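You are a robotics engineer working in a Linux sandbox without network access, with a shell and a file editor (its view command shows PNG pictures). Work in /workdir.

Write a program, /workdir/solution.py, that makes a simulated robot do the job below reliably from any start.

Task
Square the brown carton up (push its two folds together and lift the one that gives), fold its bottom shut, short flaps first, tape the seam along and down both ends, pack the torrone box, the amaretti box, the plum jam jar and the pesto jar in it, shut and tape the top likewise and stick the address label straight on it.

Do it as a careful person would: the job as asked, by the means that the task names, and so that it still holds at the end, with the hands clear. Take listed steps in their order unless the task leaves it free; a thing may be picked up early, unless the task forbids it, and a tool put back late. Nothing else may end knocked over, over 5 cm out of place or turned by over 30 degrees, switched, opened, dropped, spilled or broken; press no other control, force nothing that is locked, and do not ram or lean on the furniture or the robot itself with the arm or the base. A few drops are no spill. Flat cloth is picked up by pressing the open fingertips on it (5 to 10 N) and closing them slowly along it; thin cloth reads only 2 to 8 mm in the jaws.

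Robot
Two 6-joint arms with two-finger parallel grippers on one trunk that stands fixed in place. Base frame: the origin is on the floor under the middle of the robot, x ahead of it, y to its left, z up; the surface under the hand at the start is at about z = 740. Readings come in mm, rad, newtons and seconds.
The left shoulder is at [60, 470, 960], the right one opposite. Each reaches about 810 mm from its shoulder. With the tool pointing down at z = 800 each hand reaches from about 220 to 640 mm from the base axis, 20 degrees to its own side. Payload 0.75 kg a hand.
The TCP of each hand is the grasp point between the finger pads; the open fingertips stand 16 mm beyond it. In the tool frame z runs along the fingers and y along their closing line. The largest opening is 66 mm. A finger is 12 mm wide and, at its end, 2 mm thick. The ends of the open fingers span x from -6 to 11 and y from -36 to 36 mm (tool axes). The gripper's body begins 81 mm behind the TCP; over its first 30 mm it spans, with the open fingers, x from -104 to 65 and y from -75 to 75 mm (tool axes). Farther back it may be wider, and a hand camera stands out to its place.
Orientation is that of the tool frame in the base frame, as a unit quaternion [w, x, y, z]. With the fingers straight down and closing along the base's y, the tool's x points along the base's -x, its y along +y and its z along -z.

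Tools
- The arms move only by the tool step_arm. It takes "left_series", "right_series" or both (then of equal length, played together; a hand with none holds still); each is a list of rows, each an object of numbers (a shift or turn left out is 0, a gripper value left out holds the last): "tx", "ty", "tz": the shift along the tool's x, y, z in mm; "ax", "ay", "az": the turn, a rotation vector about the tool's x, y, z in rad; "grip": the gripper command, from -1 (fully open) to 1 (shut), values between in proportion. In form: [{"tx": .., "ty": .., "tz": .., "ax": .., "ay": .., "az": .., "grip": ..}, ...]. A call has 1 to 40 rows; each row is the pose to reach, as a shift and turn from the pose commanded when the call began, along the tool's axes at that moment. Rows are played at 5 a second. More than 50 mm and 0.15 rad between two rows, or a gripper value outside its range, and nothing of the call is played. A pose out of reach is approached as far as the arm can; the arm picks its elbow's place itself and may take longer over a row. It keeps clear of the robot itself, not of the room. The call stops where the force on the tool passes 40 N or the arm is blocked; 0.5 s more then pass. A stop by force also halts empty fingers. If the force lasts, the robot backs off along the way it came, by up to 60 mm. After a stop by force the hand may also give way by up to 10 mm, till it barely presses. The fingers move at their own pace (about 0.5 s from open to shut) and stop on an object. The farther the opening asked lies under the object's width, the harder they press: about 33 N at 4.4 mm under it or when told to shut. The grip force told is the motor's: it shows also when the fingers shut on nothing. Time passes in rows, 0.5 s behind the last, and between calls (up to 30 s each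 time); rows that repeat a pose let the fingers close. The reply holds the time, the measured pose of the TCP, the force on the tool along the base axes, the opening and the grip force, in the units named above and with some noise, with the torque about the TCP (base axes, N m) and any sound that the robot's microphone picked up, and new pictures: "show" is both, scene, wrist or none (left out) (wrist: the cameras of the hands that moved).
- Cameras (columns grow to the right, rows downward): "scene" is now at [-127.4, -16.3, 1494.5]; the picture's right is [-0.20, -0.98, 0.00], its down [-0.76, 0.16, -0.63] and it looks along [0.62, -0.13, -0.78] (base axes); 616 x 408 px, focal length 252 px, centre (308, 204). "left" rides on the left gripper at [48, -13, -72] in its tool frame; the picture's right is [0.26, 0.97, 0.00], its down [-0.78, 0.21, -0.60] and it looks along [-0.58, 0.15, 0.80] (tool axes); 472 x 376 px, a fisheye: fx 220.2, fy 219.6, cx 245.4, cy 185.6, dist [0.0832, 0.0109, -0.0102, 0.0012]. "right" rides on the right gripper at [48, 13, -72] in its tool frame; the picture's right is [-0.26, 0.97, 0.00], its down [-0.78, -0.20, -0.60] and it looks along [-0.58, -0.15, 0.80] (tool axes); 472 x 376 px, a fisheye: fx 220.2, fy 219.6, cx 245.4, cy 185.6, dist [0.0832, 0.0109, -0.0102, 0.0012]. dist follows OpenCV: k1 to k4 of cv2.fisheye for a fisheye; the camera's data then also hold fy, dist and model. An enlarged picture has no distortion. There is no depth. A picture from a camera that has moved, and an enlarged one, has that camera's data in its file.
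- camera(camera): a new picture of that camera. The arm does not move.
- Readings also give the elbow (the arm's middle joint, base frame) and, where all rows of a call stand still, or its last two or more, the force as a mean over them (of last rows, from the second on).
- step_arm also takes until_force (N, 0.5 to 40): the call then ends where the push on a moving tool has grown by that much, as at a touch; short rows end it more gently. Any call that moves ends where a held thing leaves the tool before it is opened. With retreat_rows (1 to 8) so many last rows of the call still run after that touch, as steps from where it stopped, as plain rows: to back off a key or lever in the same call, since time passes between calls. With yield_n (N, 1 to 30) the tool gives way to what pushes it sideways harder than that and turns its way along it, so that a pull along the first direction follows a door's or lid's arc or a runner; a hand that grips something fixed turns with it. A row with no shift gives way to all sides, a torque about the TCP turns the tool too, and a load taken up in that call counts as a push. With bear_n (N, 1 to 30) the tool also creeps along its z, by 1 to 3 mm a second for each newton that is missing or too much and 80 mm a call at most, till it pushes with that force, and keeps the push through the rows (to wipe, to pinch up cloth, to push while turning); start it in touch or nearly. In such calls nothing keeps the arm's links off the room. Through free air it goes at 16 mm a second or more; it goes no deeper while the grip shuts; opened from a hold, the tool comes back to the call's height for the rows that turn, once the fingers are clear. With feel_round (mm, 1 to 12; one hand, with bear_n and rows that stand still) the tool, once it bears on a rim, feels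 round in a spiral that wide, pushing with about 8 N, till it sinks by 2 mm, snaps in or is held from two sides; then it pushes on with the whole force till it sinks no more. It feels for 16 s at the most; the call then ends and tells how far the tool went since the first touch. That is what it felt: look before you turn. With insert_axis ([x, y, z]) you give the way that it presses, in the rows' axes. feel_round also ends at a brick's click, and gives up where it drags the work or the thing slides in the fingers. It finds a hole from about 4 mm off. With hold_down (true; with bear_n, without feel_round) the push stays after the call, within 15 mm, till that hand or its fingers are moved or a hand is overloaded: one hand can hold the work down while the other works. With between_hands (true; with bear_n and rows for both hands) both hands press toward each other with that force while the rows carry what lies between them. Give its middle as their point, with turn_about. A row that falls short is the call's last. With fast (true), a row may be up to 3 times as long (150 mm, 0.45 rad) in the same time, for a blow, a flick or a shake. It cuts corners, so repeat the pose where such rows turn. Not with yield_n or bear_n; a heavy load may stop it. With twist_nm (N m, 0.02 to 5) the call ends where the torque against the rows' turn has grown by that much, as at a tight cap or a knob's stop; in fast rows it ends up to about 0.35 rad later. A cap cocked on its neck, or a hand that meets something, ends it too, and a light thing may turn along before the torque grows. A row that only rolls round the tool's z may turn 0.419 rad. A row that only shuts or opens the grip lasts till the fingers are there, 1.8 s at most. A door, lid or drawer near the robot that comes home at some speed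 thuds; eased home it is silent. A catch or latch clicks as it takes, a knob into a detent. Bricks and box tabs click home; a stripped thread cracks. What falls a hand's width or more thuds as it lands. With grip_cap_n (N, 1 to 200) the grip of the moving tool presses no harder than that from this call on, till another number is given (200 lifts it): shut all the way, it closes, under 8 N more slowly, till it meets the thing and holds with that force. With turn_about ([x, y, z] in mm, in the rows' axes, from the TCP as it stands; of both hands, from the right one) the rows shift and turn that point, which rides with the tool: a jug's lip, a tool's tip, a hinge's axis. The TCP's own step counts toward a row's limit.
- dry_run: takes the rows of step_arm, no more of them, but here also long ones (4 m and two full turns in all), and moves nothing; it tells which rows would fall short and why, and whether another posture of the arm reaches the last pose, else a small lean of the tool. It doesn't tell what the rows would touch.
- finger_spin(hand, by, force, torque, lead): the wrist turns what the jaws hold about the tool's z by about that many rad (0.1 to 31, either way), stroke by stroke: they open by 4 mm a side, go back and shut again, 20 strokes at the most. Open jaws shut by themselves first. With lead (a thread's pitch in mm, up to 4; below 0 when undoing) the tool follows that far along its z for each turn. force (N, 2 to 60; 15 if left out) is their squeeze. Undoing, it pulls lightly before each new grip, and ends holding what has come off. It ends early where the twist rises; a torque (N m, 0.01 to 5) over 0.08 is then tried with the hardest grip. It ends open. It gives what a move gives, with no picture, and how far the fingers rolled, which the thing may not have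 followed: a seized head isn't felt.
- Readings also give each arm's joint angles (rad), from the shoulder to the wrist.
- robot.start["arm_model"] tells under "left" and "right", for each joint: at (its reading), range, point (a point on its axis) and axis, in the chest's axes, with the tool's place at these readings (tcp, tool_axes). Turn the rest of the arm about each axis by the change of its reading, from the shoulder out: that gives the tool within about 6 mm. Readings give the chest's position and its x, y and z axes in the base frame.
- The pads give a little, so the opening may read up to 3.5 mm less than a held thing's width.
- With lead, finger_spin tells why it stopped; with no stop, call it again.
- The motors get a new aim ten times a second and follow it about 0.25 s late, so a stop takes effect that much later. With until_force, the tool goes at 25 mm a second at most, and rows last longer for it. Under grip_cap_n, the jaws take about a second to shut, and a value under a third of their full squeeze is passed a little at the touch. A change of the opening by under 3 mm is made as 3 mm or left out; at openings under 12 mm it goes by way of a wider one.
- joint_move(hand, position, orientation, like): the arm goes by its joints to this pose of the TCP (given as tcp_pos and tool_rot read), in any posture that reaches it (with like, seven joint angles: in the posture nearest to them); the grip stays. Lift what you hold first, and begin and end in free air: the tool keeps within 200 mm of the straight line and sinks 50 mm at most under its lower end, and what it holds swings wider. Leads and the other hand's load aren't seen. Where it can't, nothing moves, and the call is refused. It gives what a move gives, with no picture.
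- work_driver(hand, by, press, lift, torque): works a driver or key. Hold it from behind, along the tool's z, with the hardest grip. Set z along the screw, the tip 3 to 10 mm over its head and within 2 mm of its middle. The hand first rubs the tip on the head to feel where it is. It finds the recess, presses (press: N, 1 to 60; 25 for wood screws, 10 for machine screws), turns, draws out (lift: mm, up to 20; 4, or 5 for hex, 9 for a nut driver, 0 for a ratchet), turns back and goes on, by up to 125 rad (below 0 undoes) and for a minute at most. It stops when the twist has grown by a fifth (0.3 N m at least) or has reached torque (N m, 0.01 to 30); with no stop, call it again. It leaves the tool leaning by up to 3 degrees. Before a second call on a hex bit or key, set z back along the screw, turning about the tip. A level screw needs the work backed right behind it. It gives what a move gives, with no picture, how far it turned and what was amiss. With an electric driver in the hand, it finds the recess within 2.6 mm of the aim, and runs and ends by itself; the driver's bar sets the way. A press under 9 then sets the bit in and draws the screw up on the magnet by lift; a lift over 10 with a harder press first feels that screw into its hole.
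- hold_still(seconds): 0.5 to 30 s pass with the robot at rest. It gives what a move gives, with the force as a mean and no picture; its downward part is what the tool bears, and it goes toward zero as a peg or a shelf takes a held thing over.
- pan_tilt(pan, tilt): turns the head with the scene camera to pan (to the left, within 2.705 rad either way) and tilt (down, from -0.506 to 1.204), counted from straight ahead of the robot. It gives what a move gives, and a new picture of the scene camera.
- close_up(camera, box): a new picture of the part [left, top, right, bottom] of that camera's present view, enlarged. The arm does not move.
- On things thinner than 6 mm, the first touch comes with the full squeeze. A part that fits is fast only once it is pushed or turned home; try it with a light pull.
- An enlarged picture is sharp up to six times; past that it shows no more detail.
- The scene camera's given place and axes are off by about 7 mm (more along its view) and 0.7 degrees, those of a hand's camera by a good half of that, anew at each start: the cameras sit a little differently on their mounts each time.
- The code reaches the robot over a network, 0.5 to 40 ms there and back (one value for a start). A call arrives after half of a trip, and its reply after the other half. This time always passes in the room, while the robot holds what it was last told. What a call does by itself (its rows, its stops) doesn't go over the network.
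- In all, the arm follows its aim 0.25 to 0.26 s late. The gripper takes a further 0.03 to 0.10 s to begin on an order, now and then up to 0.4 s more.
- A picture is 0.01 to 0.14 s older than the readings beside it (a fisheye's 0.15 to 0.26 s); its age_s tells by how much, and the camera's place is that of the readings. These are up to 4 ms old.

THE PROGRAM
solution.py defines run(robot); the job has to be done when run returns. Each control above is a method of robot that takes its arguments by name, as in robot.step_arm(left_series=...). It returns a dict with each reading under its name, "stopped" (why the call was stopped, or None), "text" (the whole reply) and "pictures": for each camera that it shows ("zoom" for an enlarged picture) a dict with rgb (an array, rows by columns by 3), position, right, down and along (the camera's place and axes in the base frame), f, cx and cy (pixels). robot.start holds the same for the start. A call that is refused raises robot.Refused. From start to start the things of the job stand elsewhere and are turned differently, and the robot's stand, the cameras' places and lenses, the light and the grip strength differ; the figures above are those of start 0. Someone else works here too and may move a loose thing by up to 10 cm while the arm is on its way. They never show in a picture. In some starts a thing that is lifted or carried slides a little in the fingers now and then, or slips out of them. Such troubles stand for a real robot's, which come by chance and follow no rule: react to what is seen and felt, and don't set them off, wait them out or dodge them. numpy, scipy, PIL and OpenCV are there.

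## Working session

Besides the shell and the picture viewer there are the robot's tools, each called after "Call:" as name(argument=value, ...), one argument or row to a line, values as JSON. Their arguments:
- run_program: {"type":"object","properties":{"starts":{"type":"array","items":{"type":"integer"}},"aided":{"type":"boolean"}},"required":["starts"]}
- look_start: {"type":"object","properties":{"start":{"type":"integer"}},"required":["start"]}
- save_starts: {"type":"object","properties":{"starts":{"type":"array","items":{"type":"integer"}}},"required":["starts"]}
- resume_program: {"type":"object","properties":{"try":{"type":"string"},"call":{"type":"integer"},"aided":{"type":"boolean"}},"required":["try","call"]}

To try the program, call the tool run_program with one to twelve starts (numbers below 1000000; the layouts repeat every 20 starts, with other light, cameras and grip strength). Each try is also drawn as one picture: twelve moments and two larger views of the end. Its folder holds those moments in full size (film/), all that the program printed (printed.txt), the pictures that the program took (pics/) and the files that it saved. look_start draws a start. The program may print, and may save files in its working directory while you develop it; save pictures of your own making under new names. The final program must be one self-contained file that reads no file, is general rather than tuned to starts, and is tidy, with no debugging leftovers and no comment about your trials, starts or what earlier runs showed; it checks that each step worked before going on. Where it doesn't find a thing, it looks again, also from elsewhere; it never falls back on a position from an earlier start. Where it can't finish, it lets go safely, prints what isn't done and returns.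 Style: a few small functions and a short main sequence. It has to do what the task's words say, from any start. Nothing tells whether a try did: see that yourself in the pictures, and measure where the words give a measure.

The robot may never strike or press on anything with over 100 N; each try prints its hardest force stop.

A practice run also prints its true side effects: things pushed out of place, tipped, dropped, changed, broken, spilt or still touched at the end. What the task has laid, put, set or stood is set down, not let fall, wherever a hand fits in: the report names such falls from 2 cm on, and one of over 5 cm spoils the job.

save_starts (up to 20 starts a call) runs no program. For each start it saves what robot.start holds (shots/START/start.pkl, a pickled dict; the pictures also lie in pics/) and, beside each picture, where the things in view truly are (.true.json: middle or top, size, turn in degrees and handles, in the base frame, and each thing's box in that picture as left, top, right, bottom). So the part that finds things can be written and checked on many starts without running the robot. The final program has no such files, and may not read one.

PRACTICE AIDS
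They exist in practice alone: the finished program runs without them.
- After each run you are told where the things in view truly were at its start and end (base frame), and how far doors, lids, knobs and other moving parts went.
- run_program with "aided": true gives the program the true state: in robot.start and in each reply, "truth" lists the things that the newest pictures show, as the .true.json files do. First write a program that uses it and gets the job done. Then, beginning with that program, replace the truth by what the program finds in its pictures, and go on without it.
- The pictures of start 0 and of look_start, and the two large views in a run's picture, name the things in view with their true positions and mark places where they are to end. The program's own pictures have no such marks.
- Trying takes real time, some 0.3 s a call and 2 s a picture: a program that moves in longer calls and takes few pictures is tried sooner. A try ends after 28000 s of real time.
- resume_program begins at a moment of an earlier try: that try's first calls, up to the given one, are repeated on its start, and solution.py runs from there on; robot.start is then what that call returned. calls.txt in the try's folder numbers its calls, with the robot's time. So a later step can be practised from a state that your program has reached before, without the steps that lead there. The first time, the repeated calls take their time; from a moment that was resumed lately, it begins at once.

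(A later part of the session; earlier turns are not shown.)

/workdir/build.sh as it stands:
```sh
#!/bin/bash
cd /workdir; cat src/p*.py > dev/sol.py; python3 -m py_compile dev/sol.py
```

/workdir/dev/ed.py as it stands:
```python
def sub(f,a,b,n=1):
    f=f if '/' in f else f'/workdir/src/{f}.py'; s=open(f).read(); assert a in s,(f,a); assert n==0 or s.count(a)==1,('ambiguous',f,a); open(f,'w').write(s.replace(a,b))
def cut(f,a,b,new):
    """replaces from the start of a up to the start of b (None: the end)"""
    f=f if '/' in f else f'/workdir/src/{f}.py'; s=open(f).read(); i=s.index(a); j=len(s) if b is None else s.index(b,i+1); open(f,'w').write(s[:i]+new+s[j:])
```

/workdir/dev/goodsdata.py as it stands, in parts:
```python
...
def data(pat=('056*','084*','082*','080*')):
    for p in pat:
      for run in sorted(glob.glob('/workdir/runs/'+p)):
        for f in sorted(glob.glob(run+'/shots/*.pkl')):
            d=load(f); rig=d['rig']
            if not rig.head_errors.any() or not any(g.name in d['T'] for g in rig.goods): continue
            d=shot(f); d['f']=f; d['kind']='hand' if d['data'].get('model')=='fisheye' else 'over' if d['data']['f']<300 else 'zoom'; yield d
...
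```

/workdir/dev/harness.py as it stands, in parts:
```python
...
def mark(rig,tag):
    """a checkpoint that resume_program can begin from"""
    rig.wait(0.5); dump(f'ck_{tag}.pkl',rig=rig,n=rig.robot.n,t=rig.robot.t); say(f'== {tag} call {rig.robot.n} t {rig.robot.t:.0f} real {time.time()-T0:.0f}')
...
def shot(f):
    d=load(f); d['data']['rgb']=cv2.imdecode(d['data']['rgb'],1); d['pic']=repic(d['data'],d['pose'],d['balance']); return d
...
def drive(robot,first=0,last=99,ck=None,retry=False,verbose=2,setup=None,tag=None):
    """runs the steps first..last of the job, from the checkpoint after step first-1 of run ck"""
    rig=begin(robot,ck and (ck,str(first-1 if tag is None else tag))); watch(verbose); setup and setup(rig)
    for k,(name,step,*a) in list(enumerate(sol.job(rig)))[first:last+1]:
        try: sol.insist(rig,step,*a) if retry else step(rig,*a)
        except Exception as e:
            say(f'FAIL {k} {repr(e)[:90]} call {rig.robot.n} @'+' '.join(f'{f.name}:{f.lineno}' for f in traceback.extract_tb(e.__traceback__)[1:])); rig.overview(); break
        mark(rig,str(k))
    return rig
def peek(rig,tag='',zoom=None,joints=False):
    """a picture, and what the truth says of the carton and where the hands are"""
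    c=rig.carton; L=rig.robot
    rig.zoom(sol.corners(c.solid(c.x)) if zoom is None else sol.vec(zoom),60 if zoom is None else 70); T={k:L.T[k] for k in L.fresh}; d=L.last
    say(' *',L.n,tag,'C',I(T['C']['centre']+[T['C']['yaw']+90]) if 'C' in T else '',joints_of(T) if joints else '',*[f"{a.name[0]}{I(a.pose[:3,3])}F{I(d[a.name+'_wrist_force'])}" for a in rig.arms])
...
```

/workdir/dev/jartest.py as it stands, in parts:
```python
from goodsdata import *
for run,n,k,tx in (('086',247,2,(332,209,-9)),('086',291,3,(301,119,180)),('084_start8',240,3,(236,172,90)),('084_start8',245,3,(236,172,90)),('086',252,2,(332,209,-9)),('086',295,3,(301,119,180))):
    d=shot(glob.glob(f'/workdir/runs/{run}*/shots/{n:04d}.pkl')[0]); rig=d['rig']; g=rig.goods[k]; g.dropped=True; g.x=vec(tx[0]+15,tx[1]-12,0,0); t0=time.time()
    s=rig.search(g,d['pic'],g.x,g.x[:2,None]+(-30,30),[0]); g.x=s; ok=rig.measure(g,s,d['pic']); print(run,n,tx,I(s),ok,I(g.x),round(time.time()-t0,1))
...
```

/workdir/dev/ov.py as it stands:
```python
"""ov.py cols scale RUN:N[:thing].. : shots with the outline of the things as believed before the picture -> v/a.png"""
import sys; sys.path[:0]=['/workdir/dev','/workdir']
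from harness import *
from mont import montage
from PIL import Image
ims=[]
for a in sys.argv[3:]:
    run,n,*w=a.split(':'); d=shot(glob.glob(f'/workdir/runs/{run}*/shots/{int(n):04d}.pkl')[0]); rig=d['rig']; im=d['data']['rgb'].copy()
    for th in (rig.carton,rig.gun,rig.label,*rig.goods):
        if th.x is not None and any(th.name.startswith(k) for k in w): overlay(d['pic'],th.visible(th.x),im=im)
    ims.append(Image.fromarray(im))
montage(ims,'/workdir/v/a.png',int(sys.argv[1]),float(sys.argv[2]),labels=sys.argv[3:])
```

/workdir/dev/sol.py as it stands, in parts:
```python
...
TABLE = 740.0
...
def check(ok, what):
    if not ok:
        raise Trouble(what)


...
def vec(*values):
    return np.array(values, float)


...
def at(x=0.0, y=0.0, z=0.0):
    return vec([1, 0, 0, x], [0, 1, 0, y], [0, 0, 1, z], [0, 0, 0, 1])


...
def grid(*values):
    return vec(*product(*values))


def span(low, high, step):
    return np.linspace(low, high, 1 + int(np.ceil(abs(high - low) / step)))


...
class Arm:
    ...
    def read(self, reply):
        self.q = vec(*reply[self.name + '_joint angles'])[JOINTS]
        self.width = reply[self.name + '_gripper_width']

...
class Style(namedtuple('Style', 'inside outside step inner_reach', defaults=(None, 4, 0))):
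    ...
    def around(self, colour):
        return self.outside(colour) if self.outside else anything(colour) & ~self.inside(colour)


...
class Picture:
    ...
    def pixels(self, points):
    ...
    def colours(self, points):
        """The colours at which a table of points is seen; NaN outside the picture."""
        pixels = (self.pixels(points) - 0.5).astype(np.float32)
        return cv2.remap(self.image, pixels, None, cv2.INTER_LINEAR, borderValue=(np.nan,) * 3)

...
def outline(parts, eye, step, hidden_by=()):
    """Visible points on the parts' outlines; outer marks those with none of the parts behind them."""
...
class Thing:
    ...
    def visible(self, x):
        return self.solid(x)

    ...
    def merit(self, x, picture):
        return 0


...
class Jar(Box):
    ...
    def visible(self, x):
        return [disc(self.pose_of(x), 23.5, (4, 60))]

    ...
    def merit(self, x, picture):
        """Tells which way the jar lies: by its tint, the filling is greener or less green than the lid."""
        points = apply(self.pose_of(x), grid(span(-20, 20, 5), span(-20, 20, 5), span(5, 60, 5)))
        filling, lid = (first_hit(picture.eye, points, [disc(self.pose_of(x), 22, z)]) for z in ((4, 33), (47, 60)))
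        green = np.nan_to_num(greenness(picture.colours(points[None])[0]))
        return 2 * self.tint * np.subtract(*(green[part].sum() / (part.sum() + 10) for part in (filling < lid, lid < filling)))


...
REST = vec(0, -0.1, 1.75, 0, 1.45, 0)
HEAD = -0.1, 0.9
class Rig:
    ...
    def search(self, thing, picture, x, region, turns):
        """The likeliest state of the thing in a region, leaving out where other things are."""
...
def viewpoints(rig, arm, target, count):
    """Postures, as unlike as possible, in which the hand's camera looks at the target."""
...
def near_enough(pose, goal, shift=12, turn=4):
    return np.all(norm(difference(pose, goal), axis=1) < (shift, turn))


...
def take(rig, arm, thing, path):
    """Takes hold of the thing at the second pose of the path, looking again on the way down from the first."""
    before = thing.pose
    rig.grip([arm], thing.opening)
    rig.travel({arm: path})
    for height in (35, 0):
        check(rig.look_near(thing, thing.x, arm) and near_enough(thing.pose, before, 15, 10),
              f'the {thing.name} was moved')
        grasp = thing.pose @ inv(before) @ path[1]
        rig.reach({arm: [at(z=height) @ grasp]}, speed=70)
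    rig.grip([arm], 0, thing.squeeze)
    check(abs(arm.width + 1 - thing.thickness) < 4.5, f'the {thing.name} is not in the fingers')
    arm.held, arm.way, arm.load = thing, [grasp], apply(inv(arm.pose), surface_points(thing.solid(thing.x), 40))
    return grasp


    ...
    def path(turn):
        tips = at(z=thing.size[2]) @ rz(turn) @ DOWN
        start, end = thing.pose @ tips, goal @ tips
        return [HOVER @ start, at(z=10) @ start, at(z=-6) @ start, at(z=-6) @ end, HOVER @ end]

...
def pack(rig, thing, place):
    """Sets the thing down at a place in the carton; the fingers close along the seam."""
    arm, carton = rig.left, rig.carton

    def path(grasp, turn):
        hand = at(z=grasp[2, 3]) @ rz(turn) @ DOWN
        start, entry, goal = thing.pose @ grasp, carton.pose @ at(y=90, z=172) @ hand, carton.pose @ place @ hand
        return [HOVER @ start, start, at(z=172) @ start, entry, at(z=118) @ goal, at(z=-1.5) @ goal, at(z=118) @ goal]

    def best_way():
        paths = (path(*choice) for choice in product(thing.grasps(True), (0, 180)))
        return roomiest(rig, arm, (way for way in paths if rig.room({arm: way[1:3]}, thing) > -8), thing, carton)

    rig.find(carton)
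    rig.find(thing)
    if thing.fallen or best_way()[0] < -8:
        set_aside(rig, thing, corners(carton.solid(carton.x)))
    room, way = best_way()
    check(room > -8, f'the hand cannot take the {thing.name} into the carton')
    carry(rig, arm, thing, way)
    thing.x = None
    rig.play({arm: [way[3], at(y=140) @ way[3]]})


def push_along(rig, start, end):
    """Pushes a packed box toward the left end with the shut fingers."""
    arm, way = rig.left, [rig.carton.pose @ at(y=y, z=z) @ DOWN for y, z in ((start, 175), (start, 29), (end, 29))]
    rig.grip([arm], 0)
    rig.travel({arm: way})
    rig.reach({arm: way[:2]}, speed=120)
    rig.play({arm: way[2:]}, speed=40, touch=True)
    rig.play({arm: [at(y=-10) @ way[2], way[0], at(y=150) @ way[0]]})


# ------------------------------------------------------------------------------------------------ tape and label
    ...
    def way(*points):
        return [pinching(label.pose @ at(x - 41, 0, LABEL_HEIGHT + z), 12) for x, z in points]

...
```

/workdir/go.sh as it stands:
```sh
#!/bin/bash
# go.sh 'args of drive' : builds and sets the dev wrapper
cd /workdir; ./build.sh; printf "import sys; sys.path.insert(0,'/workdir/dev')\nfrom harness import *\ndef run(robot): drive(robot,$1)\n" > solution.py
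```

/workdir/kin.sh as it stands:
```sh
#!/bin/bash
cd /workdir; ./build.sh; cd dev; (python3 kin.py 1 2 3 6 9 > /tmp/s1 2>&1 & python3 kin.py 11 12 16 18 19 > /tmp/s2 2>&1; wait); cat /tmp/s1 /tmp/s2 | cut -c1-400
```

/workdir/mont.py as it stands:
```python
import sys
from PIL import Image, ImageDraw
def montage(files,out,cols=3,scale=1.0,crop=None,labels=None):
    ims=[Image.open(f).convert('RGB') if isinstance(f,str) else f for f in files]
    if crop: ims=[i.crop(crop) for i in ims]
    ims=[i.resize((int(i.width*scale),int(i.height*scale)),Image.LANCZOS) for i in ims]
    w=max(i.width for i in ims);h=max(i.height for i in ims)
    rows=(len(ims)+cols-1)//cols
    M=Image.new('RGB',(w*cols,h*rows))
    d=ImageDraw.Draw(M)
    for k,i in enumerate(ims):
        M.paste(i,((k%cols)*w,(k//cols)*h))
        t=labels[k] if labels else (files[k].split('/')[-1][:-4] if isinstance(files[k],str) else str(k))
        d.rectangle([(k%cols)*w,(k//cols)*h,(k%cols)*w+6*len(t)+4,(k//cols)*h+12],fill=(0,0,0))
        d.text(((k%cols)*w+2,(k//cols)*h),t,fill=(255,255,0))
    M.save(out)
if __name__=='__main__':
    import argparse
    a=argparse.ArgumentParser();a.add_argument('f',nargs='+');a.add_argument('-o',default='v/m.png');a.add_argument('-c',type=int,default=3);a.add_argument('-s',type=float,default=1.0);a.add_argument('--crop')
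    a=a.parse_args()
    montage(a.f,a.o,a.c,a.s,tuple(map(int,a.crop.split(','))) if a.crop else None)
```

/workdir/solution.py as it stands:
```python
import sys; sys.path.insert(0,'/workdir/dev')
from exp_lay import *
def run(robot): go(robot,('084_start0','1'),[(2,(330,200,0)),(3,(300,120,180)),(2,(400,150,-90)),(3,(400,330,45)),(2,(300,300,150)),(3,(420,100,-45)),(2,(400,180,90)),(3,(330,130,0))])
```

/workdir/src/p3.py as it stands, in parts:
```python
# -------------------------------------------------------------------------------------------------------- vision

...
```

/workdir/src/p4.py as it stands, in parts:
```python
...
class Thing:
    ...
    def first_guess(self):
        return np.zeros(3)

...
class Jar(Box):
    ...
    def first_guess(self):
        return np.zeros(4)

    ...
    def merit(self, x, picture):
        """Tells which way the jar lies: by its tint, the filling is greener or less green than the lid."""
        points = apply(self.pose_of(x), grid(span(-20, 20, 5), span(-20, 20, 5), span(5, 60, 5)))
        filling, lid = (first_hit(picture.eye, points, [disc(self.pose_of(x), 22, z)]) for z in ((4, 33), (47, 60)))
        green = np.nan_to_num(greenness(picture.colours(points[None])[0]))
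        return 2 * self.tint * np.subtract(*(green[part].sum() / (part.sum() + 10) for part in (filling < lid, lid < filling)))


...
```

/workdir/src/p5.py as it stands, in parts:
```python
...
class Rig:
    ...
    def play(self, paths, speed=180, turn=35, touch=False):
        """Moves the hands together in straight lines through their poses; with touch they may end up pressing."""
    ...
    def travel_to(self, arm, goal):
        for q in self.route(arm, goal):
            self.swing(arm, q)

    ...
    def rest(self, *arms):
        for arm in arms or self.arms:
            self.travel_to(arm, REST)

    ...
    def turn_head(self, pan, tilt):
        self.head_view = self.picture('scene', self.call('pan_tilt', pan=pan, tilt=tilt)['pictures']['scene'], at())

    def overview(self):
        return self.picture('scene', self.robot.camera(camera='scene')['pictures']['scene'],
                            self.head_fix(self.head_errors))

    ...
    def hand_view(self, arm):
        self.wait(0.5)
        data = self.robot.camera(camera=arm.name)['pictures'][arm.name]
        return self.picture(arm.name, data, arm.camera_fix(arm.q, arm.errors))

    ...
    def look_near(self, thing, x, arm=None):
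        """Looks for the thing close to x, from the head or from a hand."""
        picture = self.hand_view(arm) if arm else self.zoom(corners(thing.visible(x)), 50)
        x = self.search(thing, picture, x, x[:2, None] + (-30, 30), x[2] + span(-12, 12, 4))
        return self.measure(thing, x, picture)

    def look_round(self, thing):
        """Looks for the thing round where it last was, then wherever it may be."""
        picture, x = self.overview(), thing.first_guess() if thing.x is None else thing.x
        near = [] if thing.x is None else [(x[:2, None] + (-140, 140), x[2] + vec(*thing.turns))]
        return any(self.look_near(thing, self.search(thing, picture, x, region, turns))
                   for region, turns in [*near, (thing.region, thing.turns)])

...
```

```bash
cd /workdir; cat > dev/jartest2.py <<'E'
from goodsdata import *
import sol
def both(rig,g,pic):
    out=[]
    for tr in ([(0,0)],grid(span(0,345,15),[90])):
        g.trials=lambda x,t:tr; ms={}
        g.dropped=True; s=rig.search(g,pic,g.x,g.x[:2,None]+(-30,30),[0]); m=g.merit(s,pic)
        e=outline(g.visible(s),pic.eye,8); P,O=e.points[e.outer][None],e.outward[e.outer]*4; st=g.rough_style
        sc=np.mean([st.inside(pic.colours(P-k*O))&st.around(pic.colours(P+k*O)) for k in(.75,1.75)]); out+=[sc,m]
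    del g.trials; return '%.2f+%.2f | %.2f+%.2f  d %.2f'%(*out,out[0]+out[1]-out[2]-out[3])
for run,n,k,tx in (('086',247,2,(332,209,-9)),('086',291,3,(301,119,180)),('084_start8',240,3,(236,172,90)),('084_start8',245,3,(236,172,90)),('086',252,2,(332,209,-9))):
    d=shot(glob.glob(f'/workdir/runs/{run}*/shots/{n:04d}.pkl')[0]); rig=d['rig']; g=rig.goods[k]; g.x=vec(tx[0]+15,tx[1]-12,0,0); print('LYING',g.name,both(rig,g,d['pic']))
for d in data(('084*','082*','080*')):
    rig=d['rig']
    for g in rig.goods[2:]:
        t=d['T'].get(g.name)
        if d['kind']!='zoom' or not t or g.x is None or abs(t['centre'][2]-770)>1.5 or norm(d['pic'].pixels(vec(*t['centre']))-(308,204))>160 or norm(g.x[:2]-t['centre'][:2])>20: continue
        print(d['f'][14:24],d['f'][-8:-4],g.name[:4],both(rig,g,d['pic']))
E
cd dev; python3 jartest2.py | sort -k9 | awk '/LYING/ || $NF<0.25'; cd ..; python3 dev/ov.py 3 0.6 084_start0:181 084_start2:559 084_start2:565
```

```text
080_start6 0508 plum 0.60+0.05 | 0.55+0.18  d -0.08
080_start6 0530 pest 0.80+0.37 | 0.90+0.20  d 0.07
082_start1 0502 plum 0.76+0.49 | 0.69+0.33  d 0.23
082_start1 0554 plum 0.62+0.38 | 0.54+0.40  d 0.06
082_start1 0575 pest 0.74+0.15 | 0.74+0.10  d 0.05
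084_start0 0136 pest 0.69+0.08 | 0.70+0.02  d 0.05
084_start0 0181 pest 0.81+0.08 | 0.91+0.02  d -0.04
084_start0 0202 plum 0.86+0.48 | 0.90+0.23  d 0.21
084_start1 0161 pest 0.85+0.12 | 0.90+0.06  d 0.01
084_start1 0184 plum 0.95+0.13 | 0.97+-0.05  d 0.16
084_start2 0111 pest 0.70+-0.01 | 0.57+0.01  d 0.10
084_start2 0111 plum 0.49+0.14 | 0.65+-0.04  d 0.02
084_start2 0187 pest 0.65+-0.00 | 0.60+-0.00  d 0.05
084_start2 0559 pest 0.49+0.04 | 0.47+0.10  d -0.05
084_start2 0560 pest 0.47+0.03 | 0.55+0.07  d -0.12
084_start2 0563 pest 0.46+0.00 | 0.53+0.02  d -0.09
084_start2 0564 pest 0.46+-0.01 | 0.51+0.02  d -0.08
084_start2 0565 pest 0.47+0.02 | 0.50+0.01  d -0.02
084_start2 0566 pest 0.45+0.00 | 0.56+0.09  d -0.20
084_start3 0214 pest 0.89+0.27 | 0.79+0.15  d 0.22
084_start4 0161 plum 0.56+0.39 | 0.50+0.25  d 0.21
084_start8 0210 pest 0.66+0.14 | 0.59+0.07  d 0.15
LYING pesto jar 0.36+-0.21 | 0.68+0.50  d -1.02
LYING pesto jar 0.60+-0.13 | 0.64+0.13  d -0.30
LYING pesto jar 0.66+-0.24 | 0.78+0.50  d -0.86
LYING plum jam jar 0.50+-0.09 | 0.49+0.41  d -0.49
LYING plum jam jar 0.50+-0.06 | 0.93+0.37  d -0.86
```

View /workdir/v/a.png

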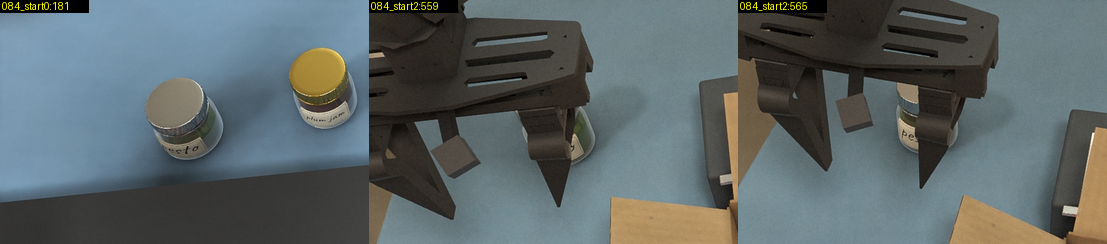

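```bash
cd /workdir; python3 - <<'E'
import sys; sys.path.insert(0,'dev')
from ed import *
sub('p4','''        return 2 * self.tint * np.subtract(*(green[part].sum() / (part.sum() + 10) for part in (filling < lid, lid < filling)))
''','''        filling, lid = (green[part].sum() / (part.sum() + 10) for part in (filling < lid, lid < filling))
        return 2 * self.tint * (filling - lid) - 0.2 * (x[3] > 45)
''')
cut('p5','    def look_round(self, thing):','# -----------------','''    def look_round(self, thing, arm=None):
        """Looks for the thing round where it last was, then wherever it may be."""
        picture, x = self.hand_view(arm) if arm else self.overview(), thing.first_guess() if thing.x is None else thing.x
        near = [] if thing.x is None else [(x[:2, None] + (-140, 140), x[2] + vec(*thing.turns))]
        return any(self.look_near(thing, self.search(thing, picture, x, region, turns), arm)
                   for region, turns in [*near, (thing.region, thing.turns)])

    def look_elsewhere(self, thing):
        """Looks round with the head turned toward the thing, and then from a hand, if that is idle."""
        x, y = np.mean(thing.region, 1) if thing.x is None else thing.x[:2]
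        arm = self.left if y > -100 else self.right
        self.turn_head(np.arctan2(y, 550), 1.0)
        found = self.look_round(thing)
        self.turn_head(*HEAD)
        if not found and norm(arm.q - REST) < 0.2:
            self.travel_to(arm, viewpoints(self, arm, vec(x, y, TABLE), 1)[0])
            found = self.look_round(thing, arm)
            self.rest(arm)
        return found

    def find(self, thing):
        """Finds the thing, and returns how far it is from where it was."""
        before = thing.x
        check(before is not None and not thing.dropped and self.look_near(thing, before) or self.look_round(thing)
              or self.look_elsewhere(thing), f'the {thing.name} is not to be seen')
        return np.inf if before is None else norm(thing.x[:2] - before[:2]) + abs(thing.x[2] - before[2])


''')
sub('p8','''        check(rig.look_near(thing, thing.x, arm) and near_enough(thing.pose, before, 15, 10),
''','''        check(thing.fallen or rig.look_near(thing, thing.x, arm) and near_enough(thing.pose, before, 15, 10),
''')
sub('p8','''    rig.play({arm: [way[3], at(y=140) @ way[3]]})
''','''    rig.play({arm: [way[3], at(y=140) @ way[3]]})
    rig.rest(arm)
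''')
sub('p8','''    rig.play({arm: [at(y=-10) @ way[2], way[0], at(y=150) @ way[0]]})
''','''    rig.play({arm: [at(y=-10) @ way[2], way[0], at(y=150) @ way[0]]})
    rig.rest(arm)
''')
E
./build.sh; ./kin.sh 2>&1 | tail -12 | cut -c1-150; ./go.sh "0,21,verbose=0,retry=True"
```

```text
    try: step(rig,*a)
         ~~~~^^^^^^^^
  File "/workdir/dev/sol.py", line 1162, in find_things
    rig.edges = table_edges(rig)
                ~~~~~~~~~~~^^^^^
  File "/workdir/dev/sol.py", line 1128, in table_edges
    picture, xs, ys = rig.overview(), span(180, 330, 3), span(-1100, 700, 4)
                      ~~~~~~~~~~~~^^
  File "/workdir/dev/sol.py", line 999, in overview
    return self.picture('scene', self.robot.camera(camera='scene')['pictures']['scene'],
                                 ^^^^^^^^^^^^^^^^^
AttributeError: 'Fake' object has no attribute 'camera'Traceback (most recent call last):
  File "<stdin>", line 7, in <module>
  File "/workdir/dev/ed.py", line 5, in cut
    f=f if '/' in f else f'/workdir/src/{f}.py'; s=open(f).read(); i=s.index(a); j=len(s) if b is None else s.index(b,i+1); open(f,'w').write(s[:i]+new+s[j:])
                                                                                                            ~~~~~~~^^^^^^^
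ValueError: substring not found
```

```bash
cd /workdir; python3 - <<'E'
import sys; sys.path.insert(0,'dev')
from ed import *
cut('p5','    def look_round(self, thing):',None,'''    def look_round(self, thing, arm=None):
        """Looks for the thing round where it last was, then wherever it may be."""
        picture, x = self.hand_view(arm) if arm else self.overview(), thing.first_guess() if thing.x is None else thing.x
        near = [] if thing.x is None else [(x[:2, None] + (-140, 140), x[2] + vec(*thing.turns))]
        return any(self.look_near(thing, self.search(thing, picture, x, region, turns), arm)
                   for region, turns in [*near, (thing.region, thing.turns)])

    def look_elsewhere(self, thing):
        """Looks round with the head turned toward the thing, and then from a hand, if that is idle."""
        x, y = np.mean(thing.region, 1) if thing.x is None else thing.x[:2]
        arm = self.left if y > -100 else self.right
        self.turn_head(np.arctan2(y, 550), 1.0)
        found = self.look_round(thing)
        self.turn_head(*HEAD)
        if not found and norm(arm.q - REST) < 0.2:
            self.travel_to(arm, viewpoints(self, arm, vec(x, y, TABLE), 1)[0])
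            found = self.look_round(thing, arm)
            self.rest(arm)
        return found

    def find(self, thing):
        """Finds the thing, and returns how far it is from where it was."""
        before = thing.x
        check(before is not None and not thing.dropped and self.look_near(thing, before) or self.look_round(thing)
              or self.look_elsewhere(thing), f'the {thing.name} is not to be seen')
        return np.inf if before is None else norm(thing.x[:2] - before[:2]) + abs(thing.x[2] - before[2])


''')
sub('p8','''        check(rig.look_near(thing, thing.x, arm) and near_enough(thing.pose, before, 15, 10),
''','''        check(thing.fallen or rig.look_near(thing, thing.x, arm) and near_enough(thing.pose, before, 15, 10),
''')
sub('p8','''    rig.play({arm: [way[3], at(y=140) @ way[3]]})
''','''    rig.play({arm: [way[3], at(y=140) @ way[3]]})
    rig.rest(arm)
''')
sub('p8','''    rig.play({arm: [at(y=-10) @ way[2], way[0], at(y=150) @ way[0]]})
''','''    rig.play({arm: [at(y=-10) @ way[2], way[0], at(y=150) @ way[0]]})
    rig.rest(arm)
''')
E
./build.sh; cat kin.sh; cat dev/kin.py | head -50
```

```text
#!/bin/bash
cd /workdir; ./build.sh; cd dev; (python3 kin.py 1 2 3 6 9 > /tmp/s1 2>&1 & python3 kin.py 11 12 16 18 19 > /tmp/s2 2>&1; wait); cat /tmp/s1 /tmp/s2 | cut -c1-400
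"""python3 dev/kin.py LAYOUT.. : plays the job on a purely kinematic robot, and tells clearances and failures"""
from world import *
LINE=open('/workdir/dev/sol.py').read().split('def viewpoints')[0].count('\n')
class Fake:
    class Refused(Exception): pass
    joint=0
    def __init__(s,n):
        s.start=pickle.load(open(f'/workdir/shots/{n}/start.pkl','rb')); s.arm={h:Arm(h,s.start) for h in('left','right')}; s.t=0; s.n=0; s.near={}
    def reply(s):
        r={'stopped':None,'time':s.t}; s.n+=1
        for h,a in s.arm.items(): r.update({h+'_joint angles':np.insert(a.q,2,0),h+'_gripper_width':a.width})
        return r
    def watch(s,h):
        rig=s.rig; a=getattr(rig,h); a.q=s.arm[h].q; a.width=s.arm[h].width; P,t=a.body(a.q); o=rig.other(a); o.q=s.arm[o.name].q
        if not s.joint: s.near[h[0]+':bend']=min(s.near.get(h[0]+':bend',(1e9,0)),(abs(a.q[4])*50,next((f.lineno for f in traceback.extract_stack()[::-1] if f.filename.endswith('sol.py') and f.lineno>LINE),0)))
        for name,parts in [('trunk',[TRUNK]),('table',[TABLE_TOP]),('arm',o.parts())]+[(th.name[:6],th.solid(th.x)) for th in rig.things() if th is not rig.carton]:
            k=h[0]+':'+name; s.near[k]=min(s.near.get(k,(1e9,0)),((gaps(P,parts)-t).min(),next((f.lineno for f in traceback.extract_stack()[::-1] if f.filename.endswith('sol.py') and f.lineno>LINE),0)))
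    def step_arm(s,**k):
        R={h:k[h+'_series'] for h in s.arm if h+'_series' in k}; n=len(next(iter(R.values()))); assert n<=40 and all(len(r)==n for r in R.values())
        base={h:s.arm[h].tcp(s.arm[h].command) for h in R}; last={h:np.zeros(6) for h in R}
        for i in range(n):
            for h in R:
                a=s.arm[h]; r=R[h][i]; a.mass,a.load=getattr(s.rig,h).mass,getattr(s.rig,h).load; l=last[h]
                v=last[h]=vec(*[r.get(x,0) for x in('tx','ty','tz','ax','ay','az')]); assert norm((v-l)[:3])<=50 and norm(difference(turned(*np.degrees(v[3:])),turned(*np.degrees(l[3:])))[1])<=8.59,('row too long',v-l)
                if 'grip' in r: a.width=33*(1-r['grip']); a.width=s.grab(h) if a.width<1 else a.width; continue
                q=a.joints_for(base[h]@at(*v[:3])@turned(*np.degrees(v[3:]))@TIP,a.command); assert q is not None,'out of reach'
                a.command=q; a.q=np.clip(a.q,q-a.lead(q,1),q-a.lead(q,-1))
            if i%3==0 or i==n-1: [s.watch(h) for h in R]
        s.t+=n/5+.7; return s.reply()
    def grab(s,h):
        p=s.arm[h].pose[:3,3]
        for th in (s.rig.gun,*s.rig.goods):
            if th.x is not None and gaps(p[None],th.solid(th.x))[0]<0: return th.thickness-1
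        return 0
    def joint_move(s,hand,position,orientation,like):
        a=s.arm[hand]; a.command=vec(*like)[JOINTS]; a.q=a.command-a.lead(a.command,0); s.t+=2.5; s.joint=1; s.watch(hand); s.joint=0; return s.reply()
    def hold_still(s,seconds): s.t+=seconds; return s.reply()
def fake_find(s,t):
    if t is s.carton and t.stance=='lying': t.x[3]=33 if t.x[3]<12 else 33.5 if t.x[3]==33 else 88
    return 0
Rig.find=fake_find; Rig.look_near=lambda *a:True; sol.measure_gun=lambda rig:0
Rig.find=fake_find
for name in ('check_tape','check_label','check_packed'): setattr(sol,name,lambda *a:0)
def lenient(ok,what):
    if not any(w in what for w in('give','do not hold')): check(ok,what)
sol.check=lenient
for n in map(int,sys.argv[1:]):
    F=Fake(n); rig=F.rig=world(n,F); rig.gun_home=rig.gun.x; choose_places(rig); rig.rest(); t0=time.time(); out=[]
    for k,(name,step,*a) in enumerate(job(rig)[1:],1):
        F.near={}; t=F.t
```

```bash
cd /workdir; sed -i 's/enumerate(job(rig)\[1:\],1)/enumerate(job(rig)[2:],2)/' dev/kin.py; python3 - <<'E'
s=open('dev/harness.py').read()
s=s.replace("""        mark(rig,str(k))
    return rig""","""        if k in(8,12,14,15,16,19,20): peek(rig,f'after {k}',joints=True)
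        mark(rig,str(k))
    return rig""")
open('dev/harness.py','w').write(s)
E
./kin.sh 2>&1 | tail -12 | cut -c1-150; ./go.sh "0,21,verbose=0,retry=True"
```

```text
1 sim 977s 442 calls cpu 15s [2 r:tape g=-0@1521 l:torron=-1@1521 l:plum j=-0@1521 l:pesto =-0@1521] [20 l:bend=8@1895]
2 sim 1008s 460 calls cpu 16s [2 r:tape g=-5@1529 l:trunk=8@1520 l:torron=-1@1521 l:amaret=-6@1591 l:plum j=-0@1521 l:pesto =-0@1521] [10 l:trunk=5@14
3 sim 998s 454 calls cpu 15s [2 r:tape g=-0@1521 l:bend=7@1529 l:label=2@1520 l:torron=-1@1521 l:amaret=-1@1521 l:plum j=-0@1521 l:pesto =-0@1521] [10
6 sim 993s 453 calls cpu 15s [2 r:tape g=-0@1521 l:label=7@1538 l:torron=-1@1521 l:amaret=-1@1521 l:plum j=-0@1521 l:pesto =-0@1521] [10 l:trunk=5@144
9 sim 995s 453 calls cpu 15s [2 r:tape g=-0@1521 l:torron=-1@1521 l:amaret=-1@1521 l:plum j=-0@1521 l:pesto =-0@1521] [10 l:trunk=5@1442] [18 l:bend=8
11 sim 1004s 456 calls cpu 17s [2 r:tape g=-0@1521 l:label=2@1538 l:torron=-1@1521 l:amaret=-1@1521 l:plum j=-0@1521 l:pesto =-0@1521] [10 l:trunk=5@1
12 sim 993s 452 calls cpu 15s [2 r:tape g=-0@1521 l:bend=3@1529 l:torron=-1@1521 l:amaret=-1@1521 l:plum j=-0@1521 l:pesto =-0@1521]
16 sim 990s 452 calls cpu 15s [2 r:tape g=-0@1521 l:torron=-1@1521 l:amaret=-1@1521 l:plum j=-0@1521 l:pesto =-0@1521] [10 l:trunk=5@1442] [18 l:bend=
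18 sim 1000s 453 calls cpu 16s [2 r:tape g=-0@1521 l:torron=-1@1521 l:amaret=-1@1521 l:plum j=-0@1521 l:pesto =-0@1521]
19 sim 1005s 457 calls cpu 14s [2 r:tape g=-0@1521 l:torron=-1@1521 l:amaret=-6@1591 l:plum j=-0@1521 l:pesto =-0@1521] [10 l:trunk=5@1442] [18 l:bend
```

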